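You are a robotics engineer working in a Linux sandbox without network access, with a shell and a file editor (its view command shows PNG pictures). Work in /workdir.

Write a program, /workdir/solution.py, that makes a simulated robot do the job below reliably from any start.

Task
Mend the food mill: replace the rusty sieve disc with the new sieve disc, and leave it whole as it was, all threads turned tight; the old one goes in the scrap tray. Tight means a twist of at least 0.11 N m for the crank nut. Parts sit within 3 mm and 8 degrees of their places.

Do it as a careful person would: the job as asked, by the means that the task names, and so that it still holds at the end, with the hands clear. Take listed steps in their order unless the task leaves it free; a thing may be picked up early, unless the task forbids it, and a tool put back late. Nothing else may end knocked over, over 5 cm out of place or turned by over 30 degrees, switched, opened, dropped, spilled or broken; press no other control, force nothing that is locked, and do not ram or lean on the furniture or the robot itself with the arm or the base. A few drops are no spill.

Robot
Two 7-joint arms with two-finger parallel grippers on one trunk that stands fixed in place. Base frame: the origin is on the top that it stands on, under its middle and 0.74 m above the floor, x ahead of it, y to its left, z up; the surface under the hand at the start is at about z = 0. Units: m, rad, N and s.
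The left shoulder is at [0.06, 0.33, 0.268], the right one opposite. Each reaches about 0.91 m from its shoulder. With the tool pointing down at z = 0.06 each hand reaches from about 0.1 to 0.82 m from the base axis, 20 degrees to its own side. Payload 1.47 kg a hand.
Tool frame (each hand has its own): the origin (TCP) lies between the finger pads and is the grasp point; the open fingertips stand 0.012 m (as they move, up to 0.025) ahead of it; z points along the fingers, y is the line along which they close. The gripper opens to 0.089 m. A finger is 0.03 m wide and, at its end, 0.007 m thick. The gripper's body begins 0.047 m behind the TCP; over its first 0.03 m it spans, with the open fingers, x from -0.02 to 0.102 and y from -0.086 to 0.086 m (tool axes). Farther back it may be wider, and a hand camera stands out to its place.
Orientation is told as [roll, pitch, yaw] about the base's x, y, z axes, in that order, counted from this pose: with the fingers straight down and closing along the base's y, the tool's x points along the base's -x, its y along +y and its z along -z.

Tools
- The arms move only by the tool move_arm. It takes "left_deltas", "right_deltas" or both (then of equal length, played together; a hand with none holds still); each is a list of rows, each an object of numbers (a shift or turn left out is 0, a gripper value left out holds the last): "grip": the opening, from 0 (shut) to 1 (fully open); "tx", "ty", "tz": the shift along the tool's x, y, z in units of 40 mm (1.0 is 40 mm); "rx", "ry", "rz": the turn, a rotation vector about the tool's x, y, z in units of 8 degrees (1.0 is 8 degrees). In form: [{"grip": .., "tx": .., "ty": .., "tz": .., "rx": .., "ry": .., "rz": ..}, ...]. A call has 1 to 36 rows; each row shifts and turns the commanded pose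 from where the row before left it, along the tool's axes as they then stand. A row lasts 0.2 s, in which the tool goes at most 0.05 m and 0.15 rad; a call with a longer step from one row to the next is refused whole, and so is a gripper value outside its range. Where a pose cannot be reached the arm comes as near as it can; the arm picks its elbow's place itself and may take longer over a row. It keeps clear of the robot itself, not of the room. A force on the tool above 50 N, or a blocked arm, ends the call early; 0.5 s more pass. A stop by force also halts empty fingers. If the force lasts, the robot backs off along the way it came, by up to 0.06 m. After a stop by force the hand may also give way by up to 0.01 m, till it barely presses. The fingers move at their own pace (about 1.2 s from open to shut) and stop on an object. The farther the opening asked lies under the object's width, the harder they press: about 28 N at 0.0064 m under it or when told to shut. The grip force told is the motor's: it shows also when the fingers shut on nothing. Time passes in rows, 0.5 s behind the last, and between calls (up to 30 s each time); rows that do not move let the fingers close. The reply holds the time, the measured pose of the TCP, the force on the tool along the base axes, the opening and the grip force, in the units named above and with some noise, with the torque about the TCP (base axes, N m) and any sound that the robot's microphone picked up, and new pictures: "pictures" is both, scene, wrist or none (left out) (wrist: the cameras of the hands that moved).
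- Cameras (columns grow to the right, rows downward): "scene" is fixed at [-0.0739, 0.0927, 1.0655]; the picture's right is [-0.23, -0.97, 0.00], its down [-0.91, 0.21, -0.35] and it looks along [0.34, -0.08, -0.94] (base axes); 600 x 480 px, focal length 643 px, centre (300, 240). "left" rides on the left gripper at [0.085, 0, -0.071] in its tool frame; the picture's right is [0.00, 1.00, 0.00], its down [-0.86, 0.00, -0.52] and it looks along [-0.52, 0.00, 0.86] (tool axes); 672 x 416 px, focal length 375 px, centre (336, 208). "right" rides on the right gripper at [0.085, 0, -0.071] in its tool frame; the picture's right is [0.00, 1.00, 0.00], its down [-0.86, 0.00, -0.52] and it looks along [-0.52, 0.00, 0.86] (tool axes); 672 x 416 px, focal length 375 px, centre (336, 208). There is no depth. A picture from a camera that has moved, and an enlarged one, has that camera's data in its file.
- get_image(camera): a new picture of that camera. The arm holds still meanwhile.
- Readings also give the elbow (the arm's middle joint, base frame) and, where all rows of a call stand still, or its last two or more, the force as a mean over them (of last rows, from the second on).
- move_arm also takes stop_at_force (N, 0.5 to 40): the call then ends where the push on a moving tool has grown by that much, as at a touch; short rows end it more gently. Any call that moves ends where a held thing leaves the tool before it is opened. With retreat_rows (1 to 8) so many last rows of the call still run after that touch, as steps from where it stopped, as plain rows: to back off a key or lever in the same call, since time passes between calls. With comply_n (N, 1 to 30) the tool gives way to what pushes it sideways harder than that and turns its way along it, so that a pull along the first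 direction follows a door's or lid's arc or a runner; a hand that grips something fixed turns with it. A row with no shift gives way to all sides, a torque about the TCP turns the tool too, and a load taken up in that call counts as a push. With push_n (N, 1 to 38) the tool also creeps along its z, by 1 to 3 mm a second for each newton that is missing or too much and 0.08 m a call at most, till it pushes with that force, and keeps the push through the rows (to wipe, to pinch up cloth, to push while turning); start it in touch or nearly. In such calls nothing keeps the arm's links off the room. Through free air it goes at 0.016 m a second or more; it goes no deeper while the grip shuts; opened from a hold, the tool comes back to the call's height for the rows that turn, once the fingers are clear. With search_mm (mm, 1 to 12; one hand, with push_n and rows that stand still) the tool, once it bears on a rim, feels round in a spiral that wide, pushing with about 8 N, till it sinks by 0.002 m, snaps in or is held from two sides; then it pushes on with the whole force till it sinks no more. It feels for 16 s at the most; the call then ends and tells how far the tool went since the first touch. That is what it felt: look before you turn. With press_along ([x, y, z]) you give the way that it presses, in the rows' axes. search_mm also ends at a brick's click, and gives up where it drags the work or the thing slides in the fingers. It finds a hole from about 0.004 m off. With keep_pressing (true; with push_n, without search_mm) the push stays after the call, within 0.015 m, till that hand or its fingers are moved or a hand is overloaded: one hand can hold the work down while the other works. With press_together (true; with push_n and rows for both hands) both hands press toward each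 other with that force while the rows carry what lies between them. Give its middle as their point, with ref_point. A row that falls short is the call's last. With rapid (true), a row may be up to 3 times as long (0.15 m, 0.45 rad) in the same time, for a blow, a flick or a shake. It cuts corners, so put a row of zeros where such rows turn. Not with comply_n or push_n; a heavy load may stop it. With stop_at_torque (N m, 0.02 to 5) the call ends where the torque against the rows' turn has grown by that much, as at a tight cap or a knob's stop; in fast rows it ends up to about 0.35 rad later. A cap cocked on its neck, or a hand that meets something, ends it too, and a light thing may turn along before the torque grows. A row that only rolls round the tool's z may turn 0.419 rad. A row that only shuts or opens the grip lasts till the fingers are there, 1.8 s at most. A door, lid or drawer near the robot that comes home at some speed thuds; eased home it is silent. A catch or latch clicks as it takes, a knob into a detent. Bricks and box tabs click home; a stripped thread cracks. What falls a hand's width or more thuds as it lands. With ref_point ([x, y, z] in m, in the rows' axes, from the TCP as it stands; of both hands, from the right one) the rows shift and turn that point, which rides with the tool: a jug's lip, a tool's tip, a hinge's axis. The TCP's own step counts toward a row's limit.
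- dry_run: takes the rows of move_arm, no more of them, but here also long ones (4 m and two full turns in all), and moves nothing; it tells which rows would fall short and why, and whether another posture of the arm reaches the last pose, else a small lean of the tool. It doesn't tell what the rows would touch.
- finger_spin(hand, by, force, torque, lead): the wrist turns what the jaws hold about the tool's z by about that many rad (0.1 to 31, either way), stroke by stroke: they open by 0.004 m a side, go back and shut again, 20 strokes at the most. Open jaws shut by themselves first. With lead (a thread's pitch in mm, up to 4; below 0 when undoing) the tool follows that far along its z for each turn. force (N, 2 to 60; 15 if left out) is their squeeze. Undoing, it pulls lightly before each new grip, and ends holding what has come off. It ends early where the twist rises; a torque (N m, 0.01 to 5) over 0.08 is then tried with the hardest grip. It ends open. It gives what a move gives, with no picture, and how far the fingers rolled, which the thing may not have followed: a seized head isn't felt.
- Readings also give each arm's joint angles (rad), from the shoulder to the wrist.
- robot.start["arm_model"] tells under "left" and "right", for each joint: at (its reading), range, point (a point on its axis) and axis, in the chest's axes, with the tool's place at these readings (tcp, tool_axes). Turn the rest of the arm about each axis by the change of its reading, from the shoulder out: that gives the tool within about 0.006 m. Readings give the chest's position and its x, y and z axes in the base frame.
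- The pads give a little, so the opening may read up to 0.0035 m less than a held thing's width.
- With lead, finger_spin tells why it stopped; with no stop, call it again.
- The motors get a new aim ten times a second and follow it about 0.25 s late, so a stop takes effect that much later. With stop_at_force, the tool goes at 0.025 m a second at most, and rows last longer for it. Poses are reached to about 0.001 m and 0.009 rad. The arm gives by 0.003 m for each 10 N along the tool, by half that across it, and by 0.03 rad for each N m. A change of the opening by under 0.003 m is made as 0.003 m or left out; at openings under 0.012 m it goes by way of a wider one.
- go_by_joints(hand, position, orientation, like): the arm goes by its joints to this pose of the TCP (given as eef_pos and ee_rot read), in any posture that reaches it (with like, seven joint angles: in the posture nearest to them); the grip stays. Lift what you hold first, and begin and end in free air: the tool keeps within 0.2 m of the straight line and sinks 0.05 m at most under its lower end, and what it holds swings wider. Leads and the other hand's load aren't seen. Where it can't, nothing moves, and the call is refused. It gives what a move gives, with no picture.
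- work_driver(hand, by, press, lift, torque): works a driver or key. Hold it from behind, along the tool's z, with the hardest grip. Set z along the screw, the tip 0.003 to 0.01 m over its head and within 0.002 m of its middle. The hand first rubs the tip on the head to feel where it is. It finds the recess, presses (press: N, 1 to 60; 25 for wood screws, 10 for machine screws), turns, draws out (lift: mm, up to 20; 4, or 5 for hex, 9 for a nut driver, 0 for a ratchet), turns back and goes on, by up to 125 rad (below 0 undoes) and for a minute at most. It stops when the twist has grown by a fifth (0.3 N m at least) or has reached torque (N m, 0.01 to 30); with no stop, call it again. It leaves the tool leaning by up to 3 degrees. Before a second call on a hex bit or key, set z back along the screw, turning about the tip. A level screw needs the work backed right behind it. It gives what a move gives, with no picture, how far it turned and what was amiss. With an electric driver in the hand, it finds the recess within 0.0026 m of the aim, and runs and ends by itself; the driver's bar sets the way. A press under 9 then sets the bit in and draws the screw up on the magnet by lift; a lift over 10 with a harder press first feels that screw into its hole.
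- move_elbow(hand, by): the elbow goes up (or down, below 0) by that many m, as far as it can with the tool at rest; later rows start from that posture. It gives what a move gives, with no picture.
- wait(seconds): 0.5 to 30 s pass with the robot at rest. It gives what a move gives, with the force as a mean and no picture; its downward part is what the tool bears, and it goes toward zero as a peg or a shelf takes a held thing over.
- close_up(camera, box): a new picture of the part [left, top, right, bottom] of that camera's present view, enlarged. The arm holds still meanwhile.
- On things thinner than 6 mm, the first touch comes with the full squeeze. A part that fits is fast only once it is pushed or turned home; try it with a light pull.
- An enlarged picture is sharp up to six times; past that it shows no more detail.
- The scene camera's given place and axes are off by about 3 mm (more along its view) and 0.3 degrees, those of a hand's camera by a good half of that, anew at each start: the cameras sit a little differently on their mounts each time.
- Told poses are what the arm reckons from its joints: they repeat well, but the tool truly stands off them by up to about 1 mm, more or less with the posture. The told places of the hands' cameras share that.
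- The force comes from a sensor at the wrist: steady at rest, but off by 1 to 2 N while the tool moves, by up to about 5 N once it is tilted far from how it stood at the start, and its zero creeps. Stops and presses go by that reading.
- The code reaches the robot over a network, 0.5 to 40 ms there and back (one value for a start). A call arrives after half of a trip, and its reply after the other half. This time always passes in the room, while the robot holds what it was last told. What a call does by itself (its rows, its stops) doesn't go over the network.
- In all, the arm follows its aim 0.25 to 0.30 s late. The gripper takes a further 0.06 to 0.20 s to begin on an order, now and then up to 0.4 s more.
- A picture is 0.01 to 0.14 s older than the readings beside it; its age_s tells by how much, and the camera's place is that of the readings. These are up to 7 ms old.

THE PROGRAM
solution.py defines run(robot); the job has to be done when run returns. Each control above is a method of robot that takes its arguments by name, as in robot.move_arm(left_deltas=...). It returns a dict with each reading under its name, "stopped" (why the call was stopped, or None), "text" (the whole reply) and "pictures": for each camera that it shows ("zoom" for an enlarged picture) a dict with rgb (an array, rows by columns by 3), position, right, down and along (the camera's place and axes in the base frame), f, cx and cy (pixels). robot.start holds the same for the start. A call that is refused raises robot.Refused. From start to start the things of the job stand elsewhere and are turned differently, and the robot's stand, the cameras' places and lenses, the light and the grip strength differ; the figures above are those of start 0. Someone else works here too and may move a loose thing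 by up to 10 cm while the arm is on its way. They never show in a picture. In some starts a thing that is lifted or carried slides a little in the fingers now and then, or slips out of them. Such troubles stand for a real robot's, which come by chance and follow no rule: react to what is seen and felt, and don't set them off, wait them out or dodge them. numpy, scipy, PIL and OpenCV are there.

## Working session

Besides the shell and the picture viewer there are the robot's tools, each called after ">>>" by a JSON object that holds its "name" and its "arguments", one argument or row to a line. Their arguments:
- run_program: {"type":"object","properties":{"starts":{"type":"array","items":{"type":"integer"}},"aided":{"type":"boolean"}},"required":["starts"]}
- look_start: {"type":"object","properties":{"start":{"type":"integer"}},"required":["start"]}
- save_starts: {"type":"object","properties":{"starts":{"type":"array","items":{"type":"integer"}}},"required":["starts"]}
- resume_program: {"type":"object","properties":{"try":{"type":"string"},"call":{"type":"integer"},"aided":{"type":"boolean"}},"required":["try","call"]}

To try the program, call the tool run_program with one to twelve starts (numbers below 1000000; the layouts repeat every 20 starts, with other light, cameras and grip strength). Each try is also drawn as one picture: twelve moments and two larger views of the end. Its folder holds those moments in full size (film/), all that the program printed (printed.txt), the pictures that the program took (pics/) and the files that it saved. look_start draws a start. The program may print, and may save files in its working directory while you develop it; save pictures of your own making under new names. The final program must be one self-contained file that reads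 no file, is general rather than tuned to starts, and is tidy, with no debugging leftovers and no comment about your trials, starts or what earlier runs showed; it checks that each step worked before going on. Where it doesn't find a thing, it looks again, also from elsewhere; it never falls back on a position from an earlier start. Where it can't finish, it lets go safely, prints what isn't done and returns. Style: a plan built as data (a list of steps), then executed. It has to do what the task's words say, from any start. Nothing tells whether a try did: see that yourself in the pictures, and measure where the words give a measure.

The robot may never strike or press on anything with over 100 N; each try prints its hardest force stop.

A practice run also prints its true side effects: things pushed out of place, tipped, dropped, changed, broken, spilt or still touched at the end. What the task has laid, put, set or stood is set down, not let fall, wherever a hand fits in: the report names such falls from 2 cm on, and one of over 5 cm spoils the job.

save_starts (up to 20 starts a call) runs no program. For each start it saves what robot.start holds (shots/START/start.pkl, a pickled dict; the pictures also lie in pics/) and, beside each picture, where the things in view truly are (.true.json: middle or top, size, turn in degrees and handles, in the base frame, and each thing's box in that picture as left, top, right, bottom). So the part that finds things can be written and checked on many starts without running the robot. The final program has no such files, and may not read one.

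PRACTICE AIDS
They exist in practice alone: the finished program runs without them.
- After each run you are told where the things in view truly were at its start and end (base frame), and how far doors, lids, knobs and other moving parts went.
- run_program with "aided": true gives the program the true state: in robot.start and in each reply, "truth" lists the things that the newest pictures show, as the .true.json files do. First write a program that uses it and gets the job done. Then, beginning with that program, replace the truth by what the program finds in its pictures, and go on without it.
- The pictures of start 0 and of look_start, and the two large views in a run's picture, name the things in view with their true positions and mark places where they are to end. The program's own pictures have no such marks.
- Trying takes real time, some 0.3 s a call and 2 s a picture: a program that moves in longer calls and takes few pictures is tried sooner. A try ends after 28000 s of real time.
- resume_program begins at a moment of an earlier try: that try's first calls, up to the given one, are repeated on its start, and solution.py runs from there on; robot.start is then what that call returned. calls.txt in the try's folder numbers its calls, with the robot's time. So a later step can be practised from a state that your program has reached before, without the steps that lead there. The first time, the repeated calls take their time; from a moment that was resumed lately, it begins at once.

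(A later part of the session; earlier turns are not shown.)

```bash
cd /workdir && cat src/d_view.py && sed -n 1,140p src/e_find.py
```

```text
# ---------------------------------------------------------------- pictures

COLOURS = {     # by the tint: the logarithms of red over green, of blue over green, and of green over the table's
    'any': lambda r, b, g: np.isfinite(g),
    'red': lambda r, b, g: r > 0.5,
    'yellow': lambda r, b, g: (b < -0.4) & (r < 0.4),
    'rust': lambda r, b, g: (r > 0.12) & (r - b > 0.3),
    'grey': lambda r, b, g: (np.abs(r) < 0.2) & (r - b < 0.3),
    'black': lambda r, b, g: (np.abs(r) < 0.22) & (g < 0),
}
DOUBT_WEIGHT, PAINT = 0.6, 4.7


def finger_reach(opening):
    """How far the fingertips stand ahead of the TCP."""
    return float(np.interp(opening, [0, 0.02, 0.033, 0.05, 0.07, 0.089], [0.0246, 0.0256, 0.025, 0.0231, 0.019, 0.0126]))


def finger_boxes(opening):
    """Boxes, by two corners in the hand's frame, that enclose the fingers."""
    tip, inner = -finger_reach(opening) - 0.0015, opening / 2 - 0.0005
    boxes = [(0.0165, 0.0095, 0.0, 0.022), (0.0175, 0.016, 0.02, 0.045), (0.0185, 0.033, 0.04, 0.058), (0.0185, 0.06, 0.056, 0.075)]
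    return [((-half, side * inner, tip + z0), (half, side * (inner + thick), tip + z1)) for side in (1, -1) for half, thick, z0, z1 in boxes]


def sample(image, x, y, nearest=False):
    """The image's values at these columns and rows; zero outside."""
    count, width = x.size, 1024
    maps = np.full((2, count // width + 1, width), -9, np.float32)
    maps.reshape(2, -1)[:, :count] = np.clip(x, -9, 9000).ravel(), np.clip(y, -9, 9000).ravel()
    values = cv2.remap(image, maps[0], maps[1], cv2.INTER_NEAREST if nearest else cv2.INTER_LINEAR)
    return values.reshape((-1,) + image.shape[2:])[:count].reshape(x.shape + image.shape[2:])


class View:
    """A picture with its camera. mount is the camera's true place in the frame of its told one."""

    def __init__(self, picture, hand_pose, opening, mount, palette=None):
        rgb = np.asarray(picture['rgb'], np.float32)
        axes = np.array([picture['right'], picture['down'], picture['along']], float).T
        self.told = Pose(np.array(picture['position'], float), Rotation.from_matrix(axes).as_matrix())
        self.camera, self.hand_pose = self.told @ mount, hand_pose
        self.f, self.centre = picture['f'], np.array([picture['cx'], picture['cy']]) - 0.5
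        self.tone = cv2.GaussianBlur(np.log(rgb + 25), (0, 0), 0.8)
        red, green, blue = cv2.split(np.log(cv2.GaussianBlur(rgb, (0, 0), 1.2) + 10))
        self.tint = np.dstack([red - green, blue - green, green])
        self.free = np.ones(rgb.shape[:2], np.uint8)
        for box in finger_boxes(opening):
            self.blank(hand_pose, box)
        self.free[:3] = self.free[-3:] = self.free[:, :3] = self.free[:, -3:] = 0
        grey, table = self.palette = palette or self.own_palette()
        self.table = np.linalg.norm(self.tint[..., :2] - table[:2], axis=-1) < 0.45 * np.linalg.norm(table[:2] - grey)
        self.tint -= np.r_[grey, table[2]].astype(np.float32)
        self._fields = {}

    def blank(self, frame, box):
        corners = self.project(frame.apply(lattice(*box, 1.0)))
        cv2.fillConvexPoly(self.free, cv2.convexHull(corners.astype(np.int32)), 0)

    def in_hand_frame(self):
        view = copy.copy(self)
        view.camera = self.hand_pose.inverse() @ self.camera
        return view

    def kept_to(self, ground, mill):
        """The view without the mill's handle and without all that is not on this ground: the floor, and tall things."""
        rows, columns = np.indices(self.free.shape)
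        rays = np.dstack([columns - self.centre[0], rows - self.centre[1], np.full(rows.shape, self.f)]) @ self.camera.R.T
        view = copy.copy(self)
        view.free, view._fields = self.free * ground(self.camera.p + rays * self.camera.p[2] / np.maximum(-rays[..., 2:], 1.0)), {}
        view.blank(mill, HANDLE_BOX)
        return view

    def silhouetting(self, part):
        """The view with all that is unlike the part painted over."""
        view = copy.copy(self)
        view.tone = self.tone + self.doubt(part)[..., None] * (PAINT - self.tone)
        view._fields = {(part, 0.0): self.doubt(part)}
        return view

    def without(self, others):
        """The view without the edges that the other (shape, pose) account for."""
        view, field = copy.copy(self), self.edge_field().copy()
        for shape, pose in others:
            points, tangents = self.edges(shape, pose, others)
            for a, b in zip(*(self.project(pose.apply(points + way * tangents)).round().astype(int) for way in (-0.003, 0.003))):
                cv2.line(field, a.tolist(), b.tolist(), (0, 0), 4)
        view._fields = {0.0: field}
        return view

    def project(self, points):
        local = self.camera.inverse().apply(points)
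        return self.centre + self.f * local[..., :2] / np.maximum(local[..., 2:], 0.005)

    def pixel_size(self, point):
        return float(np.linalg.norm(point - self.camera.p)) / self.f

    def at(self, image, points):
        pixels = self.project(points)
        return sample(image, pixels[..., 0], pixels[..., 1], nearest=True)

    def sees(self, points):
        return self.at(self.free, points) > 0

    def own_palette(self):
        """The tint of the fingers, which are grey, and the commonest other one: from high above the table, the table's."""
        grey = np.median(self.tint[cv2.erode(1 - self.free, np.ones((25, 25), np.uint8)) > 0][:, :2], axis=0)
        tints = self.tint[self.free > 0][::7]
        tints = tints[np.linalg.norm(tints[:, :2] - grey, axis=1) > 0.18]
        if len(tints) < 500:
            raise Trouble('the table is not in view')
        counts, r, b = np.histogram2d(*tints.T[:2], bins=24, range=[(-1.2, 1.2)] * 2)
        i, j = np.unravel_index(counts.argmax(), counts.shape)
        return grey, np.median(tints[np.linalg.norm(tints[:, :2] - (r[i] + 0.05, b[j] + 0.05), axis=1) < 0.15], axis=0)

    def shows_table(self, points):
        return self.at(self.free * self.table, points) > 0

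    def open_to(self, points, others):
        """Which of the points are in view and not hidden by one of the other (shape, pose)."""
        keep = self.sees(points)
        for shape, pose in others:
            if keep.any():
                keep[keep] = ~shape.hides(pose, points[keep], self.camera.p)
        return keep

    def shows(self, colour, points, others=()):
        """Of the points that can be seen, the share that has this colour."""
        if not COLOURS[colour](*self.at(self.tint, points).T).any():
            return 0.0
        tints = self.at(self.tint, points[self.open_to(points, others)])
        return float(COLOURS[colour](*tints.T).sum() / max(len(tints), 4))

    def edge_field(self, blur=0.0):
        """Per pixel, the edge's direction as a doubled angle, with a length of 0 to 1 for its clearness."""
        if blur not in self._fields:
            if blur:
                self._fields[blur] = cv2.GaussianBlur(self.edge_field(), (0, 0), blur) * float(np.hypot(1, blur / 1.5))
            else:
                gx, gy = (cv2.Sobel(self.tone, cv2.CV_32F, *order) / 8 for order in ((1, 0), (0, 1)))
                xx, yy, xy = (gx * gx).sum(2), (gy * gy).sum(2), (gx * gy).sum(2)
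                weight = self.free / (xx + yy + 0.06 ** 2)
                self._fields[blur] = np.dstack([(xx - yy) * weight, 2 * xy * weight]).astype(np.float32)
        return self._fields[blur]

    def doubt(self, part, blur=0.0):
        """Per pixel, from 0 to 1: how unlike this part it looks."""
        if (part, blur) not in self._fields:
            r, b, g = cv2.split(self.tint)
            if blur:
                doubt = cv2.GaussianBlur(self.doubt(part), (0, 0), blur)
            elif part.colour == 'black':
                doubt = np.clip(np.interp(r - b, (-0.2, -0.1, 0.04, 0.1), (1, 0, 0, 1)) + np.interp(g, (-0.3, 0.0), (0, 1)), 0, 1)
            else:
                doubt = self.table | COLOURS['yellow'](r, b, g) & (g > 0.2)
            self._fields[part, blur] = (doubt * self.free).astype(np.float32)
        return self._fields[part, blur]

    def normals(self, points, tangents):
        pixels = self.project(points)
        along = self.project(points + 1e-4 * tangents) - pixels
        along /= np.linalg.norm(along, axis=-1, keepdims=True) + 1e-9
        return pixels, np.stack([-along[..., 1], along[..., 0]], -1)

    def edges(self, shape, pose, others=(), in_view=True):
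        """The shape's edge points and tangents (own frame) that neither it nor the other (shape, pose) hide."""
        points, tangents = shape.outline(pose, self.camera.p)
        keep = self.sees(pose.apply(points)) if in_view else np.ones(len(points), bool)
        for other, where in [(shape, pose), *others]:
            keep[keep] = ~other.hides(where, pose.apply(points[keep]), self.camera.p)
        return points[keep], tangents[keep]

    def agreement(self, points, tangents, shifts=np.zeros((1, 3)), blur=0.0):
        """For each shift, the sum of how well the picture's edges lie along the given ones (up to 1 each)."""
        _, n = self.normals(points, tangents)
        doubled = np.c_[n[:, 0] ** 2 - n[:, 1] ** 2, 2 * n[:, 0] * n[:, 1]].astype(np.float32).ravel()
        local = self.camera.inverse().apply(points).astype(np.float32)
        shifts = (shifts @ self.camera.R).astype(np.float32)
        sums = []
        for chunk in np.array_split(shifts, len(shifts) // 2000 + 1):
            x, y, z = (local[None, :, k] + chunk[:, None, k] for k in range(3))
            scale = np.float32(self.f) / np.maximum(z, np.float32(0.005))
            found = sample(self.edge_field(blur), x * scale + float(self.centre[0]), y * scale + float(self.centre[1]))
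            sums.append(found.reshape(len(chunk), -1) @ doubled)
        return np.concatenate(sums)

    def likelihoods(self, part, middles, turns, blur):
        """For many poses at once, given by the part's middle and a rotation matrix each: mean agreement less mean doubt."""
        def pixels(x, y):
            return float(self.f) * x + float(self.centre[0]), float(self.f) * y + float(self.centre[1])

        (directions, edges), inner = part.shape.aspects, (part.shape.filling[:20] - part.shape.middle).astype(np.float32)
        middles, turns = self.camera.inverse().apply(middles).astype(np.float32), (self.camera.R.T @ turns).astype(np.float32)
        means = []
        for chunk in np.array_split(np.arange(len(middles)), len(middles) // 2000 + 1):
            aspect = (-np.einsum('ni,nij->nj', middles[chunk], turns[chunk]) @ directions.T).argmax(axis=1)
            points, tangents = np.split(turns[chunk] @ edges[aspect].transpose(0, 2, 1), 2, axis=2)
            points += middles[chunk, :, None]
            x, y = (points[:, k] / np.maximum(points[:, 2], np.float32(0.005)) for k in (0, 1))
            dx, dy = tangents[:, 0] - x * tangents[:, 2], tangents[:, 1] - y * tangents[:, 2]
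            found = sample(self.edge_field(blur), *pixels(x, y))
            agreement = (found[..., 0] * (dy * dy - dx * dx) - found[..., 1] * 2 * dx * dy) / (dx * dx + dy * dy + 1e-6)
            points = turns[chunk] @ inner.T + middles[chunk, :, None]
            doubt = sample(self.doubt(part, blur), *pixels(*(points[:, k] / np.maximum(points[:, 2], np.float32(0.005)) for k in (0, 1))))
            means.append(agreement.mean(axis=1) - DOUBT_WEIGHT * doubt.mean(axis=1))
        return np.concatenate(means)

    def pull(self, points, tangents, reach):
        """Where the picture's edges within reach (pixels) pull these points to: targets, normals, weights."""
        pixels, normals = self.normals(points, tangents)
        offsets = np.arange(-round(2 * reach) - 2, round(2 * reach) + 3) / 2
        across = pixels[:, None] + offsets[None, :, None] * normals[:, None]
        side = np.c_[normals[:, 1], -normals[:, 0]][:, None]
        profile = sum(sample(self.tone, *np.moveaxis(across + k * side, -1, 0)) for k in (-2, -1, 0, 1, 2)) / 5
        slope = np.linalg.norm(profile[:, 2:] - profile[:, :-2], axis=2)
        before, middle, after = slope[:, :-2], slope[:, 1:-1], slope[:, 2:]
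        merit = np.sqrt(middle) * ((middle >= before) & (middle > after)) * np.exp(-(offsets[2:-2] / reach) ** 2)
        best = np.arange(len(pixels)), merit.argmax(axis=1)
        bend = np.minimum((before - 2 * middle + after)[best], -1e-6)
        offset = offsets[2:-2][best[1]] + np.clip(0.5 * (before - after)[best] / bend, -0.5, 0.5) / 2
        clearness = (merit[best] > 0) * middle[best] ** 2 / (middle[best] ** 2 + 0.05 ** 2)
        return pixels + offset[:, None] * normals, normals, np.sqrt(clearness / (1 + (2 * offset / reach) ** 2)) / 2

    def misfit(self, points, pull):
        targets, normals, weights = pull
        return ((self.project(points) - targets) * normals).sum(1) * weights


# ---------------------------------------------------------------- fitting shapes to pictures

FLAT = np.array([0.005, 0.005, 0, 0, 0, 0.1])       # slack of x, y, z and the turns for a thing that stands


def quality(views, shape, pose, others=()):
    """How well the pictures show the shape's edges, from 0 to 1; a shape that is mostly out of view counts less."""
    total, count = 0.0, 0
    for view in views:
        points, tangents = view.edges(shape, pose, others)
        total += view.agreement(pose.apply(points), tangents @ pose.R.T)[0]
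        count += len(points)
    return float(total / max(count, 0.2 * len(shape.points), 16))


def search(views, shape, guesses, span, others=()):
    """Slides each guessed pose over a grid (span: half its sides); gives the best place of each, best first."""
    span = np.array(span, float)
    pixel = min(view.pixel_size(guesses[0].apply(shape.middle)) for view in views)
    places = 40000 / len(guesses) if span.max() > 0.05 else 600
    step = max(1.6 * pixel, 2 * (np.prod(span[span > 0]) / places) ** (1 / np.count_nonzero(span)))
    shifts = np.stack(np.meshgrid(*[np.arange(-round(s / step), round(s / step) + 1) * step for s in span]), -1).reshape(-1, 3)
    found = []
    for pose in guesses:
        scores, count = 0.0, 1
        for view in views:
            points, tangents = view.edges(shape, pose, others, in_view=False)
            blur = round(step / view.pixel_size(pose.apply(shape.middle))) / 2
            scores = scores + view.agreement(pose.apply(points), tangents @ pose.R.T, shifts, blur)
            count += len(points)
        found.append((scores.max() / count, Pose(pose.p + shifts[scores.argmax()], pose.R)))
    return [pose for _, pose in sorted(found, key=lambda item: -item[0])]


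def gauss_newton(misfit, state, slack):
    """One step for the state, whose parts may stray from zero by about slack (0: fixed)."""
    free = np.flatnonzero(slack)
    base = misfit(state)
    columns = np.array([(misfit(state + 1e-5 * np.eye(len(state))[k]) - base) / 1e-5 for k in free]).T
    prior = 1 / np.asarray(slack, float)[free] ** 2
    state = state.copy()
    state[free] -= np.linalg.solve(columns.T @ columns + np.diag(prior), columns.T @ base + prior * state[free])
    return state


def refine(views, shape, guess, slack, others=()):
    """The pose near guess that lays the shape's edges on those of the views."""
    state = np.zeros(6)
    for turn, reach in enumerate((4, 3, 2, 2, 1.5, 1.5)):
        pose = guess.nudged(state, shape.middle)
        if turn % 3 == 0:
            edges = [(view, *view.edges(shape, pose, others)) for view in views]
        pulls = [(view, points, view.pull(pose.apply(points), tangents @ pose.R.T, reach))
                 for view, points, tangents in edges if len(points) >= 10]
        if not pulls:
            break
        state = gauss_newton(lambda trial: np.concatenate([view.misfit(guess.nudged(trial, shape.middle).apply(points), pull)
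                                                           for view, points, pull in pulls]), state, slack)
    return guess.nudged(state, shape.middle)


def locate(views, shape, guesses, span, slack, others=()):
    """Searches round the guesses and refines the best few; gives the best quality with its pose."""
    chosen = []
    for pose in search(views, shape, guesses, span, others):
        if len(chosen) < 4 or len(chosen) < 6 and all(pose.angle_to(other) > 0.3 for other in chosen):
            chosen.append(pose)
    fits = [refine(views, shape, pose, slack, others) for pose in chosen]
    return max(((quality(views, shape, pose, others), pose) for pose in fits), key=lambda item: item[0])


def heights(place, depth):
    """Upright poses 2 mm apart, from depth under the place to depth over it."""
    return [Pose(point) for point in lattice(place - depth * UP, place + depth * UP, 0.0021)]


def calibrate(views, centre):
    """From views of the rim with the hand turned different ways: the camera's mount and the rim's centre."""
    def rim_for(state):
        for view in views:
            view.camera = view.told @ Pose(state[:3], turned(state[3:6]))
        return Pose(centre + np.r_[state[6:], 0])

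    def misfit(state):
        rim = rim_for(state)
        return np.concatenate([view.misfit(rim.apply(points), pull) for view, points, pull in pulls])

    rims = [locate([view], RIM, heights(centre, 0.006), (0.008, 0.008, 0), (0.005, 0.005, 0.005, 0.01, 0.01, 0))[1] for view in views]
    state = np.zeros(8)
    for reach in (2, 3, 3, 2, 2, 1.5, 1.5):
        pulls = []
        for view, rim in zip(views, rims):
            points, tangents = view.edges(RIM, rim)
            pulls.append((view, points, view.pull(rim.apply(points), tangents @ rim.R.T, reach)))
        state = gauss_newton(misfit, state, [0.003] * 3 + [0.004] * 3 + [0.01] * 2)
        rims = [rim_for(state)] * len(views)
    return Pose(state[:3], turned(state[3:6])), rims[0].p


# ---------------------------------------------------------------- finding the things

def find_rim(views, near, span, others=(), depth=0.0):
    """The foot of the mill's axis, within span of near; depth is the doubt about the camera's height."""
    score, pose = locate(views, RIM, heights(near, depth), (span, span, 0), (0.01, 0.01, depth, 0, 0, 0), others)
    note('rim', score, pose.p)  #D
    return at_height(pose.p, 0.0) if score > 0.5 else None


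def find_handle(views, centre, others=()):
    """The yaw of the mill that stands at centre, from its red handle."""
    spine = np.linspace((-0.12, 0, 0.09), (-0.195, 0, 0.09), 16)
    guesses = [Pose.at(centre, yaw) for yaw in np.radians(np.arange(0, 360, 0.75))]
    guesses = [pose for pose in guesses if any(view.shows('red', pose.apply(spine), others) > 0.8 for view in views)]
    if not guesses:
        return None
    pose = refine(views, HANDLE, max(guesses, key=lambda guess: quality(views, HANDLE, guess, others)), (0, 0, 0, 0, 0, 0.1), others)
    note('handle', quality(views, HANDLE, pose, others), np.degrees(pose.yaw))  #D
    return pose.yaw if quality(views, HANDLE, pose, others) > 0.5 else None


def blots(view, thing, near, span):
    """Places round near where something of about the thing's size lies on the bare table, likeliest first."""
    cell = 0.004
    steps = np.arange(-span - thing.radius - 0.03, span + thing.radius + 0.03, cell)
    grid = np.stack(np.meshgrid(near[0] + steps, near[1] + steps, [thing.shape.middle[2]]), -1)[:, :, 0]
    table = view.shows_table(grid).astype(np.float32)
    cover = view.sees(grid) - table
    reach = int((thing.radius + 0.022) / cell)
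    radii = cell * np.hypot(*np.mgrid[-reach:reach + 1, -reach:reach + 1])
    inner, outer = radii < thing.radius, (radii > thing.radius + 0.006) & (radii < thing.radius + 0.022)
    fill, spill, bare = (cv2.filter2D(image, -1, kernel / kernel.sum(), borderType=cv2.BORDER_CONSTANT)
                         for image, kernel in ((cover, inner), (cover, outer), (table, outer)))
    score = cv2.GaussianBlur((fill - spill) / thing.fill, (0, 0), max(1.0, 0.2 * thing.radius / cell))
    peaks = (score >= cv2.dilate(score, np.ones((9, 9)))) & (score > 0.25) & (bare > 0.25)
    peaks &= np.linalg.norm(grid[..., :2] - near[:2], axis=-1) < span
    for foot in ROBOT_FEET:
        peaks &= np.linalg.norm(grid[..., :2] - foot, axis=-1) > 0.09
    return grid[peaks][np.argsort(-score[peaks])][:5]
```

```bash
cd /workdir && sed -n 141,301p src/e_find.py && cat src/g_table.py
```

```text
def yaws_of(thing, step=0.2):
    return np.linspace(0, thing.period, max(1, int(thing.period / step)), endpoint=False)


def about_middle(thing, middle, R):
    return Pose(middle - R @ thing.shape.middle, R)


def find_standing(view, thing, near, span, others=(), expected=None):
    """The quality and the pose of a thing that stands where it is expected, or on the table within span of near."""
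    slack = FLAT * [1, 1, 1, 1, 1, thing.period > 0]
    fits = []
    if expected is not None:
        guesses = [expected.nudged(np.r_[np.zeros(5), yaw], thing.shape.middle) for yaw in ((-0.2, 0, 0.2) if thing.period else (0,))]
        fits.append(locate([view], thing.shape, guesses, (0.012, 0.012, 0), slack, others))
    if not fits or fits[0][0] < thing.least + 0.15:
        reach = max(0.012, 0.4 * thing.radius)
        for middle in blots(view, thing, near, span):
            guesses = [about_middle(thing, middle, turned(yaw * UP)) for yaw in yaws_of(thing)]
            fits.append(locate([view], thing.shape, guesses, (reach, reach, 0), slack, others))
    note('standing', thing.name, [(round(s, 2), p.p.round(3), view.shows(thing.colour, p.apply(thing.patch), others)) for s, p in fits])  #D
    fits = [(score, pose) for score, pose in fits if score > thing.least and view.shows(thing.colour, pose.apply(thing.patch), others) > 0.45]
    return max(fits, key=lambda item: item[0], default=(0, None))


def find_near(views, part, expected, others=(), loose=False):
    """The part's pose at about the expected place, or None. A loose part may also be higher, lower or tipped."""
    slack = FLAT * [1, 1, 1, 1, 1, part.period > 0] + np.array([0, 0, 0.003, 0.03, 0.1, 0]) * loose
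    pitches = (0, 0.12, 0.24, 0.36) if loose and part is CRANK else (expected.lean[1],)
    fits = []
    for turns in (np.arange(-2, 3) * 0.06, yaws_of(part, 0.1)) if part.period else ([0.0],):
        if not fits or fits[0][0] < part.least + 0.1:
            guesses = [Pose.at(expected.p, expected.yaw + turn, pitch) for pitch in pitches for turn in turns]
            fits.append(locate(views, part.shape, guesses, (0.006, 0.006, 0.004 * loose), slack, others))
    score, pose = max(fits, key=lambda fit: fit[0])
    note('near', part.name, score, pose.p * 1e3, np.degrees(pose.yaw), np.degrees(pose.lean), len(fits))  #D
    return pose if score > part.least else None


def find_held(view, part, hold):
    """The part's pose in the hand's frame: as it last was, rolled between the pads, or slid; None if it is not seen."""
    views, twist = [view.in_hand_frame()], 0.04 if part.period else 0
    pivot = hold.inverse().apply(PADS)

    def guesses(start, axis, step, count):
        return [start.nudged(np.r_[0, 0, 0, k * step * axis], pivot) for k in range(-count, count + 1)]

    rolls = guesses(hold, hold.R[:, 2], 0.05, 7 if part.period else 0)
    best = locate(views, part.shape, rolls, (0.004, 0, 0), (0.003, 0.0005, 0.0005, 0.01, 0.04, twist))
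    for count in (5, 18):
        if count == 5 or best[0] < part.least + 0.1:
            swings = [pose for roll in rolls[1::2] or rolls for pose in guesses(roll, np.array([0, 1, 0]), 0.09, count)]
            slid = locate(views, part.shape, swings, (0.012, 0, 0.014), (0.003, 0.0005, 0.003, 0.01, 0.06, twist))
            note('held', part.name, best[0], best[1].p * 1e3, np.degrees(best[1].lean), np.degrees(best[1].yaw - hold.yaw), '|', slid[0], slid[1].p * 1e3, np.degrees(slid[1].lean), np.degrees(slid[1].yaw - hold.yaw))  #D
            best = slid if slid[0] > best[0] + 0.04 + 0.1 * min(0.6, slid[1].angle_to(best[1])) else best
    return best[1] if best[0] > part.least else None


def coloured(views, part, points, mill, may_hide):
    """Those of the points at which the views show the part's colour, if the mill's bowl does not hide them."""
    def through_bowl(eye):
        crossings = [points + np.clip((z - points[:, 2:]) / (eye[2] - points[:, 2:]), 0, 1) * (eye - points) for z in (0.035, 0.06, RIM_Z)]
        inside = np.array([in_bowl(crossing - mill.p, 0.004) for crossing in crossings])
        return inside.any(axis=0) & ~(inside.all(axis=0) & in_bowl(points - mill.p, 0.004))

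    hidden = np.array([through_bowl(view.camera.p) for view in views])
    seen = np.array([view.sees(points) for view in views]) & ~hidden
    shown = seen & [COLOURS[part.colour](*view.at(view.tint, points).T) & (view.at(view.doubt(part), points) < 0.6) for view in views]
    return points[shown.sum(axis=0) >= np.maximum(2 - hidden.any(axis=0), seen.sum(axis=0) - may_hide)]


def unsteadiness(height):
    """How much it tells against a pose on the table that the part's middle is so high."""
    return 5 * np.maximum(0.0, height - 0.016)


def breed(views, part, anchors, on_table):
    """Tries the part in random attitudes with its colour at the anchors, and climbs from the best to a few good poses."""
    random, shape, count = np.random.default_rng(len(anchors)), part.shape, min(200000, 2000 * len(anchors))
    turns = Rotation.random(count, random_state=random).as_matrix()
    middles = random.choice(anchors, count) + random.uniform(-0.002, 0.002, (count, 3))
    middles += np.einsum('nij,nj->ni', turns, shape.middle - random.choice(part.patch, count))
    outermost = shape.cloud[ConvexHull(shape.cloud).vertices] - shape.middle
    outermost = outermost[spread_out(outermost, 64)].astype(np.float32)

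    def scores(middles, turns, spread):
        if on_table:
            middles[:, 2] = -(turns[:, 2].astype(np.float32) @ outermost.T).min(axis=1)
        found = [np.maximum(-0.1, view.likelihoods(part, middles, turns, round(spread / view.pixel_size(anchors[0])) / 2)) for view in views]
        return np.mean(found, axis=0) - on_table * 0.5 * unsteadiness(middles[:, 2])

    order = np.argsort(-scores(middles, turns, min(0.008, 0.25 * part.radius)))
    middles, turns = middles[order], turns[order]
    for spread, count in ((0.005, 3000), (0.004, 1500), (0.003, 800), (0.002, 400), (0.0015, 250), (0.001, 150), (0.001, 100)):
        steps = random.normal(0, 0.6 * spread, (count, 24, 6)) * (np.arange(24) > 0)[:, None]
        middles = (middles[:count, None] + steps[:len(middles), :, :3]).reshape(-1, 3)
        turns = turned(steps[:len(turns), :, 3:].reshape(-1, 3) / (0.7 * part.radius)) @ np.repeat(turns[:count], 24, axis=0)
        found = scores(middles, turns, spread).reshape(-1, 24)
        order = (24 * np.arange(len(found)) + found.argmax(axis=1))[np.argsort(-found.max(axis=1))]
        middles, turns = middles[order], turns[order]
    poses = []
    for middle, R in zip(middles, turns):
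        pose = about_middle(part, middle, R)
        if len(poses) < 8 and all(np.linalg.norm(pose.p - other.p) + 0.02 * np.linalg.norm((R - other.R)[:, 2 * (not part.period):]) > 0.006 for other in poses):
            poses.append(pose)
    return poses


def evidence(views, part, pose, others):
    """Like quality, but the part has to be well in view and what it covers has to look like it; also the count of edges."""
    inner, sums = pose.apply(part.shape.filling[:120]), np.zeros(5)
    for view in views:
        points, tangents = view.edges(part.shape, pose, in_view=False)
        points, tangents = pose.apply(points), tangents @ pose.R.T
        single = np.unique(view.project(points) // (0.003 / view.pixel_size(pose.p)), axis=0, return_index=True)[1]
        shown = single[view.open_to(points[single], others)]
        doubts = view.at(view.doubt(part), inner[view.open_to(inner, others)])
        sums += view.agreement(points[shown], tangents[shown])[0], len(shown), len(single), doubts.sum(), len(doubts)
    agreement, shown, whole, doubt, covered = sums
    return agreement / max(shown, 0.45 * whole, 16) - DOUBT_WEIGHT * doubt / max(covered, 1), shown


def places_to_lie(part, near, span, mill):
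    """Points that a fallen part may cover: those in the mill, and those on the table within span of near."""
    inside = lattice((-0.11, -0.11, 0.035), (0.11, 0.11, 0.14), 0.004)
    outside = at_height(near, 0.0) + lattice((-span, -span, 0.005), (span, span, min(0.06, 2 * part.radius)), 0.005)
    return mill.p + inside[in_bowl(inside, 0.015)], outside[~in_bowl(outside - mill.p, 0.005)]


def find_fallen(views, part, near, span, mill, others, room, guesses):
    """The evidence to spare and the part's pose, however it lies in the mill or on the table within span of near.

    room gives the distance to the table's edge, along which dark gaps look much like parts.
    """
    guesses = list(guesses)
    cleared = [view.without(others) for view in views + [view.silhouetting(part) for view in views if part is NUT]]
    for points, on_table in zip(places_to_lie(part, near, span, mill), (False, True)):
        anchors = coloured(views, part, points, mill, may_hide=not on_table)
        note('anchors', len(anchors))  #D
        guesses += breed(cleared[-len(views):], part, anchors, on_table) if len(anchors) else []

    def fit(guess):
        pose = refine(views, part.shape, guess, (0.003, 0.003, 0.002, 0.1, 0.1, 0.1), others)
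        cloud = pose.apply(part.shape.cloud)
        score, count = evidence(cleared, part, pose, others)
        if not in_bowl(cloud - mill.p, -0.004).any():
            middle = pose.apply(part.shape.middle)
            score -= unsteadiness(middle[2]) + 10 * max(0.0, cloud[:, 2].min() - 0.006) + 12 * max(0.0, 0.03 - room(middle))
        score -= 50 * max(0.0, -0.004 - cloud[:, 2].min()) + 0.06 * (pose.tilt > 2 and part not in (CRANK, NUT))
        if part is CRANK and pose.tilt < 0.6 and all(view.shows(part.colour, pose.apply(part.patch), others) < 0.45 for view in views):
            score -= 0.3
        note_fit(score, count, pose)  #D
        return (score - part.least_fallen) * count, score - part.least_fallen, pose

    fits = sorted(map(fit, guesses), key=lambda fit: -fit[0])
    fits += [fit(pose @ turn) for *_, pose in fits[:3] for turn in (Pose(), part.overturned)]
    _, spare, pose = max(fits, key=lambda fit: fit[0])
    note('fallen', part.name, note_fit(part.least_fallen))  #D
    return (spare, pose) if spare > 0 else (0, None)


# ---------------------------------------------------------------- free room on the table

class Table:
    """A map of the places where the bare table, or a thing that is known, has been seen."""
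    CELL = 0.01

    def __init__(self):
        self.grid = np.stack(np.meshgrid(np.arange(-0.1, 0.9, self.CELL), np.arange(-0.9, 0.9, self.CELL), [0]), -1)[:, :, 0]
        self.known = np.zeros(self.grid.shape[:2], bool)

    def distance(self, point):
        return np.linalg.norm(self.grid[..., :2] - point[:2], axis=-1)

    def take_in(self, view):
        self.known |= view.shows_table(self.grid) & (self.distance(view.camera.p) < 1.5 * view.camera.p[2])

    def explain(self, circles):
        for centre, radius in circles:
            self.known |= self.distance(centre) < radius + 0.025

    def without_gaps(self, width=0.03):
        size = round(width / self.CELL)
        return cv2.morphologyEx(self.known.astype(np.uint8), cv2.MORPH_CLOSE, np.ones((size, size), np.uint8))

    def lookup(self, image):
        return lambda points: sample(image, *np.moveaxis((points - self.grid[0, 0])[..., :2] / self.CELL, -1, 0))

    def ground(self):
        """A function that tells of points whether a part could lie there."""
        return self.lookup(self.without_gaps(0.13) * np.all([self.distance(foot) > 0.085 for foot in ROBOT_FEET], axis=0))

    def headroom(self):
        """A function that gives, for points, the distance to the nearest large unknown place but the robot's own stand."""
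        known = self.without_gaps(0.07) | (self.grid[..., 0] < 0.16)
        return self.lookup(cv2.distanceTransform(known, cv2.DIST_L2, 5) * self.CELL)

    def room(self, circles):
        """A function that gives, for points, the distance to the nearest circle or unknown place."""
        room = cv2.distanceTransform(self.without_gaps(), cv2.DIST_L2, 5) * self.CELL
        for centre, radius in circles:
            room = np.minimum(room, self.distance(centre) - radius).astype(np.float32)
        return self.lookup(room)


class Relief:
    """The tops and bottoms of the known things, with ever wider margins. What is unknown may be tall."""
    CELL = 0.002
    MARGINS, COSTS = (0.0, 0.004, 0.012, 0.03), np.array([0.4, 0.05, 0.02, 0.005])

    def __init__(self, table, points):
        self.corner = table.grid[0, 0]
        unknown = cv2.resize(table.without_gaps(), None, fx=table.CELL / self.CELL, fy=table.CELL / self.CELL) == 0
        columns, rows = np.clip(np.round(self.cells(points)).astype(int).T, 0, np.array(unknown.shape)[::-1, None] - 1)
        self.tops, self.bottoms = [], []
        for way, layers in ((1, self.tops), (-1, self.bottoms)):
            ends = np.full(unknown.shape, -1, np.float32)
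            np.maximum.at(ends, (rows, columns), way * points[:, 2])
            ends = cv2.morphologyEx(ends, cv2.MORPH_CLOSE, np.ones((3, 3), np.uint8))
            for margin in self.MARGINS:
                size = 2 * round(margin / self.CELL) + 1
                layer = np.where(unknown & (margin > 0), np.float32(TALL), ends)
                layers.append(way * (cv2.dilate(layer, cv2.getStructuringElement(cv2.MORPH_ELLIPSE, (size, size))) + np.float32(margin)))
        self.tops, self.bottoms = np.dstack(self.tops), np.dstack(self.bottoms) - np.float32(0.007)

    def cells(self, points):
        return (points - self.corner)[:, :2] / self.CELL

    def crowding(self, points):
        """The cost of a body that fills these points; infinite if it would run into something."""
        if points[:, 2].min() < -0.0005:
            return np.inf
        tops, bottoms = (sample(layers, *self.cells(points).T, nearest=True) for layers in (self.tops, self.bottoms))
        counts = np.count_nonzero((bottoms < points[:, 2:]) & (points[:, 2:] < tops), axis=0)
        return float(self.COSTS @ np.sqrt(counts)) if counts[0] <= 8 else np.inf
```

```bash
cd /workdir && cat src/f_hand.py
```

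```text
# ---------------------------------------------------------------- the arms

TO_TOOL = np.array([-1.0, 1.0, -1.0])       # from a hand's axes to its tool's
STILL = {'tx': 0.0}
FULL_OPENING = 0.0888
WRIST_LIMIT = 2.75
BODY_Z, WRIST_Z = 0.047, 0.247              # where the gripper's body begins, and the wrist's middle, over the TCP
CLEAR_Z = 0.145                             # above the mill and all that lies on the table
TALL, HAND_RADIUS = 0.27, 0.135             # how high an unknown thing may be, and how far the gripper's body stands out
LOOK_DOWN = 0.45                            # the pitch at which the camera looks about straight down


class Slipped(Trouble):
    """A part has left the fingers."""

    def __init__(self, part, pose):
        super().__init__(f'the {part.name} slipped out of the fingers')
        self.part, self.pose = part, pose


class OutOfReach(Trouble):
    """The arm fell short of a pose."""


class Link:
    """The robot, with its newest readings."""

    def __init__(self, robot):
        self.robot, self.readings = robot, dict(robot.start)

    def call(self, control, **arguments):
        try:
            reply = getattr(self.robot, control)(**arguments)
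        except self.robot.Refused as refusal:
            raise Trouble(f'{control} was refused: {refusal}') from refusal
        self.readings.update(reply)
        log_call(self, control, arguments, reply)  #D
        return reply


def row_between(a, b):
    shift = TO_TOOL * (a.R.T @ (b.p - a.p)) / 0.04
    turn = TO_TOOL * Rotation.from_matrix(a.R.T @ b.R).as_rotvec() / np.radians(8)
    return dict(zip(('tx', 'ty', 'tz', 'rx', 'ry', 'rz'), map(float, np.r_[shift, turn])))


def roll_rows(angle, rate, lead=0.0):
    """Rows that turn about the fingers' axis, anticlockwise from above, and rise by lead for each turn."""
    count = int(np.ceil(abs(angle) / rate))
    return [{'rz': float(-angle / count / np.radians(8)), 'tz': float(-lead * angle / count / (2 * np.pi) / 0.04)} for _ in range(count)]


def lift_row(by):
    return {'tz': -by / 0.04}


def grip_row(opening):
    return {'grip': float(min(1.0, opening / FULL_OPENING))}


@cache
def hull(opening):
    """Points that fill the fingers and cover the gripper's body and the wrist, in the hand's frame."""
    wrist = [ring(radius, z, 24) for radius, z in ((0.05, 0.13), (0.076, 0.2), (0.11, 0.215), (0.126, 0.25))]
    boxes = finger_boxes(opening) + [((-0.102, -0.086, z), (0.02, 0.086, z)) for z in (BODY_Z, 0.08)]
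    return np.vstack([lattice(*box, 0.007) for box in boxes] + wrist)


@cache
def swept_hull(opening, width):
    """Like hull, for a hand that comes down and shuts its fingers to that width."""
    return np.vstack([hull(opening) + by * UP for by in (0, 0.03, 0.06)] + [lattice(*box, 0.005) for box in finger_boxes(width)[::4]])


def fits_round(points, hold):
    """Whether the fingers can come down round these points (hand's frame) and shut for this hold."""
    x, y, z = points[:, 0], np.abs(points[:, 1]), points[:, 2]
    in_the_way = (x > -0.102) & (x < 0.02) & (y < 0.086) & (z > BODY_Z - 0.003)
    for low, high in finger_boxes(hold.opening)[:4]:
        in_the_way |= (np.abs(x) < high[0]) & (y > hold.width / 2 + 0.002) & (y < high[1]) & (z > low[2])
    return not in_the_way.any()


class Hand:
    """One arm. Its roll is the hand's yaw counted from the line out of its base; the wrist allows 0 to 2 pi."""

    def __init__(self, link, name, table):
        self.link, self.name, self.table = link, name, table
        self.side = 1 if name == 'left' else -1
        self.base = np.array([0.06, 0.33 * self.side, 0.0])
        self.mount, self.palette = None, None       # of its camera
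        self.part, self.hold = None, None           # what it holds, with that part's pose in its frame
        self.idle_force = 0.0                       # the upward force that it read before it last gripped
        self.gripped_width = 0.0                    # and the opening after that
        self.tried = []                             # poses that are not worth a second try

    def reading(self, name):
        return self.link.readings[f'{self.name}_{name}']

    @property
    def pose(self):
        return Pose(np.array(self.reading('eef_pos')), Rotation.from_euler('xyz', self.reading('ee_rot')).as_matrix())

    @property
    def opening(self):
        return self.reading('opening')

    @property
    def wrist(self):
        return self.reading('joint angles')[6]

    @property
    def twist(self):
        return self.reading('wrist_torque')[2]

    def bearing(self, point):
        return float(np.arctan2(point[1] - self.base[1], point[0] - self.base[0]))

    def yaw_for(self, point, roll):
        return self.bearing(point) + self.side * roll

    def yaw_with_wrist(self, point, wrist):
        """The hand's yaw over the point with its wrist at that angle, in the arm's present posture."""
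        return self.pose.yaw + self.bearing(point) - self.bearing(self.pose.p) + self.side * (wrist - self.wrist)

    def roll_for(self, point, yaw):
        return (self.side * (yaw - self.bearing(point))) % (2 * np.pi)

    @property
    def easy_roll(self):
        return float(np.clip(self.wrist + np.pi, 0.9, 5.4))

    def over(self, point, z, roll, pitch=0.0):
        return Pose.at(at_height(point, z), self.yaw_for(point, roll), pitch)

    def room_to_turn(self, direction):
        """How far the wrist can still turn anticlockwise (direction 1) or clockwise (-1)."""
        return WRIST_LIMIT - self.side * direction * self.wrist

    def strain(self, pose):
        """How awkward the pose is for the arm; from 1 on it is hardly in reach."""
        roll = self.roll_for(pose.p, pose.yaw)
        span = np.linalg.norm(pose.backed(WRIST_Z).p - self.base - 0.268 * UP)
        return 0.02 * abs(roll - self.easy_roll) + max(0.0, abs(roll - np.pi) - 2.45) + 10 * max(0.0, 0.22 - span, span - 0.66)

    def discomfort(self, places):
        """How far places on the table lie outside the ring that is easy to reach, behind the trunk or by the other arm."""
        offsets = (places - self.base) * (1, 1, 0)
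        reach = np.linalg.norm(offsets, axis=-1)
        past_trunk = np.linalg.norm(self.base + offsets * np.clip(-(offsets @ self.base) / (reach ** 2 + 1e-9), 0, 1)[..., None], axis=-1)
        from_other = np.linalg.norm(offsets + self.base * (0, 2, 0), axis=-1)
        return sum(np.maximum(0, excess) for excess in (0.28 - reach, reach - 0.58, 0.2 - past_trunk, 0.18 - places[..., 0], 0.36 - from_other))

    def play(self, rows, **options):
        """Plays the rows; tells whether a stop that the options ask for ended them."""
        for first in range(0, len(rows), 36):
            stopped = self.link.call('move_arm', **{f'{self.name}_deltas': rows[first:first + 36]}, **options)['stopped']
            if self.part and ('left the tool' in (stopped or '') or self.opening < min(0.008, self.gripped_width - 0.005)):
                part, self.part = self.part, None
                raise Slipped(part, self.pose @ self.hold)
            if stopped and options and 'asked' in stopped:
                return True
            if stopped:
                raise Trouble(stopped)
        return False

    def path(self, a, b, step, most=np.inf):
        """Poses from a to b, the wrist's way round and wide of the arm's own base."""
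        sweep, turn = wrap(self.bearing(b.p) - self.bearing(a.p)), wrap(b.yaw - a.yaw)
        if min(a.p[2], b.p[2]) > CLEAR_Z + 0.02:
            turn = min(turn + np.array([-2, 0, 2]) * np.pi,
                       key=lambda t: max(abs(self.wrist + self.side * (t - sweep)), 2.9) + 0.01 * abs(t))

        def place(share):
            point = a.p + share * (b.p - a.p)
            least = min(0.27, (1 - share) * apart(a.p, self.base) + share * apart(b.p, self.base))
            return point + heading(self.bearing(point)) * max(0.0, least - apart(point, self.base))

        length = 20 * np.linalg.norm(np.diff([place(share) for share in np.linspace(0, 1, 21)], axis=0), axis=1).max()
        count = int(np.clip(np.ceil(max(length / step, (abs(turn) + np.linalg.norm(b.lean - a.lean)) / 0.14)), 1, most))
        return [Pose(place(share), turned((a.yaw + share * turn) * UP) @ turned(a.lean + share * (b.lean - a.lean)))
                for share in np.arange(1, count + 1) / count]

    def rows_through(self, poses):
        return [row_between(a, b) for a, b in zip([self.pose] + poses, poses)]

    def is_at(self, target):
        return np.linalg.norm(self.pose.p - target.p) < 0.008 and self.pose.angle_to(target) < 0.08

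    def go(self, target, step=0.035, opening=None):
        """Goes to the pose and comes to rest there."""
        rows = self.rows_through(self.path(self.pose, target, step))
        if opening is not None:
            rows[0].update(grip_row(opening))
        self.play(rows + [STILL] * 3)
        if not self.is_at(target):
            self.tried.append(target)
            raise OutOfReach(f'the {self.name} hand fell short of {target.p.round(3)}')

    def settle(self, target, tolerance):
        for _ in range(5):
            if apart(self.pose.p, target.p) < tolerance and self.pose.angle_to(target) < 0.012:
                return
            self.go(target)

    def feel(self, target, force, slowly=0.01, crawl=0.002):
        """Goes to the pose, at a crawl over the last stretch; tells whether it met a push before."""
        here = self.pose
        way = np.linalg.norm(target.p - here.p)
        near = Pose(target.p + (here.p - target.p) * slowly / way, target.R) if way > slowly else here
        poses = ([] if near is here else self.path(here, near, 0.005)) + self.path(near, target, crawl)
        return self.play(self.rows_through(poses), stop_at_force=force)

    def slide(self, target, force, slowly=0.01):
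        """Feels on through a passing drag; tells whether it got there."""
        for _ in range(4):
            before = self.pose.p
            if not self.feel(target, force, slowly):
                return True
            if np.linalg.norm(self.pose.p - before) < 0.002:
                break
        return False

    def lowest(self, R):
        """How far under the TCP the lowest point of the hand or of its part lies, in this attitude."""
        points = np.vstack([hull(0.04)] + ([self.hold.apply(self.part.shape.cloud)] if self.part else []))
        return float(-(points @ R[2]).min())

    def clear(self, pose):
        """The pose, raised if need be until the hand and its part pass over everything."""
        return Pose(at_height(pose.p, max(pose.p[2], CLEAR_Z + self.lowest(pose.R))), pose.R)

    def rise(self, by_feel=False):
        """Up to the clear height. A hand that leans first draws back along its fingers, and ends upright."""
        if self.pose.tilt > 0.2 and self.pose.p[2] < 0.11:
            self.slide(self.pose.backed(0.06), 7, slowly=0.001)
        up = self.clear(self.pose)
        with suppress(OutOfReach):
            if up.p[2] > self.pose.p[2] + 0.006:
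                if not by_feel:
                    self.go(up, step=0.02)
                elif not self.slide(up, 7, slowly=0.001):
                    raise Trouble(f'the {self.name} hand is caught')
        if up.tilt > 0.5:
            upright = self.clear(Pose.at(up.p, up.yaw))
            with suppress(OutOfReach):
                self.go(upright)
            self.arrive(upright)

    def route(self, target):
        """Poses at the clear height from here to over the target, with the hand upright on the way."""
        if apart(self.pose.p, target.p) < 0.02 and self.pose.angle_to(target) < 0.3:
            return []
        first, last = self.clear(self.pose), self.clear(target)
        ending = ([self.clear(Pose.at(last.p, last.yaw))] if last.tilt > 0.5 else []) + [last]
        return [first] + self.detour(first, ending[0]) + ending

    def detour(self, a, b):
        """Poses between a and b that draw the hand up and in from what may be tall; none if the straight way is free."""
        room = self.table.headroom()
        if min(a.p[2], b.p[2]) > TALL + 0.05 or room(np.linspace(a.p, b.p, 20)).min() > HAND_RADIUS:
            return []
        rays = np.array([heading(angle) for angle in np.linspace(self.bearing(a.p), self.bearing(b.p), 20)])
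        reach = max(np.arange(0.7, 0.27, -0.02), key=lambda reach: min(HAND_RADIUS, room(self.base + reach * rays).min()))
        high = [Pose(at_height(pose.p, max(pose.p[2], TALL - BODY_Z + 0.01)), pose.R) for pose in (a, b)]
        drawn = [Pose(pose.p - max(0.0, apart(pose.p, self.base) - reach) * ray, pose.R) for pose, ray in zip(high, rays[[0, -1]])]
        stops = [a, high[0], *drawn, high[1], b]
        return [pose for before, pose in zip(stops, stops[1:-1]) if np.linalg.norm(pose.p - before.p) > 0.01 or pose.angle_to(before) > 0.1]

    def reaches(self, *targets):
        """Whether a dry run gets to the first pose and on through the others, be it with some straying on the way."""
        if any(apart(pose.p, targets[0].p) < 0.03 and pose.angle_to(targets[0]) < 0.25 for pose in self.tried):
            return False
        stops = [self.pose] + self.route(targets[0]) + list(targets)
        legs = [self.path(a, b, 0.08, most=6) for a, b in zip(stops, stops[1:])]
        reply = self.link.call('dry_run', **{f'{self.name}_deltas': self.rows_through(list(chain(*legs)))})
        short = re.search(r'fall short: row (?:\d+, )*(\d+)', reply['text'])
        return not short or int(short[1]) < sum(map(len, legs[:-len(targets)]))

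    def travel(self, target, opening=None):
        """Goes to the pose over whatever is in the way."""
        if self.route(target):
            self.rise()
        stops = self.route(target)[1:]
        for stop in stops:
            if stop.p[2] < TALL and self.table.headroom()(stop.p) < 0.1 and self.feel(stop, 8, slowly=0.001):
                self.tried.append(target)
                raise Trouble(f'the {self.name} hand met something on its way')
            with suppress(OutOfReach):
                self.go(stop, opening=opening)
        if stops:
            self.arrive(stops[-1])
            self.raise_elbow()
        if stops and stops[-1].p[2] == target.p[2]:
            return
        if not stops and opening is not None:
            self.play([grip_row(opening)])
        if target.p[2] < min(self.pose.p[2] - 0.01, self.clear(target).p[2]) and self.feel(target, 6, slowly=0.001):
            self.tried.append(target)
            raise Trouble(f'the {self.name} hand met something on its way down')
        self.go(target, step=0.02)

    def arrive(self, target):
        """Where the arm has fallen short of a pose in free air, goes there by way of its natural posture high over the table."""
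        if self.is_at(target):
            return
        with suppress(OutOfReach):
            self.go(self.clear(self.pose.raised(-0.1)).raised(0.1))
        high = Pose(at_height(target.p, max(target.p[2], self.pose.p[2])), target.R)
        like = [-self.side * self.bearing(target.p), -0.5, 0.0, 2.4, 0.0, 1.3, self.roll_for(target.p, target.yaw) - np.pi]
        try:
            self.link.call('go_by_joints', hand=self.name, position=high.p.tolist(), like=[float(angle) for angle in like],
                           orientation=Rotation.from_matrix(high.R).as_euler('xyz').tolist())
        except Trouble as trouble:
            raise OutOfReach(str(trouble)) from trouble
        self.go(target)

    def raise_elbow(self):
        """An elbow that has sunk aside uses up the wrist's range."""
        if self.pose.tilt < 0.2 and abs(wrap(self.wrist + np.pi - self.roll_for(self.pose.p, self.pose.yaw))) > 0.55:
            self.link.call('move_elbow', hand=self.name, by=0.3)

    def rest(self):
        place = self.base + 0.32 * heading(self.side) + 0.36 * UP
        if np.linalg.norm(self.pose.p - place) > 0.03:
            self.travel(self.over(place, place[2], self.easy_roll))

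    def shut_on(self, part, width):
        self.idle_force = self.reading('force')[2]
        self.play([grip_row(0.0)])
        self.gripped_width = self.opening
        if abs(self.opening - width) > 0.0032:
            raise Trouble(f'the fingers shut to {self.opening} m, not on the {part.name}')

    def let_go(self):
        self.part = None
        self.play([grip_row(max(self.opening + 0.016, 0.038 if self.opening > 0.01 else 0.0))])

    def regrip(self, height, direction):
        """Opens a little, winds the wrist back for a stroke in that direction and shuts again at that height."""
        self.play([grip_row(self.gripped_width + 0.01), lift_row(height - self.pose.p[2])]
                  + roll_rows(-direction * self.room_to_turn(-direction), 0.41) + [STILL, grip_row(0.0)])
        if abs(self.opening - self.gripped_width) > 0.004:
            raise Trouble(f'the {self.name} hand lost its grip')

    def tug(self):
        """Pulls a millimetre at a time and reads the force at rest; tells whether what it holds is fast."""
        for count in range(1, 7):
            self.play([lift_row(0.001)] + [STILL] * 3)
            note('tug', self.pose.p[2], self.reading('force'), self.idle_force)  #D
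            if self.reading('force')[2] < self.idle_force - 2.5:
                self.play([lift_row(-0.001 * count)])
                return True
        return False
```

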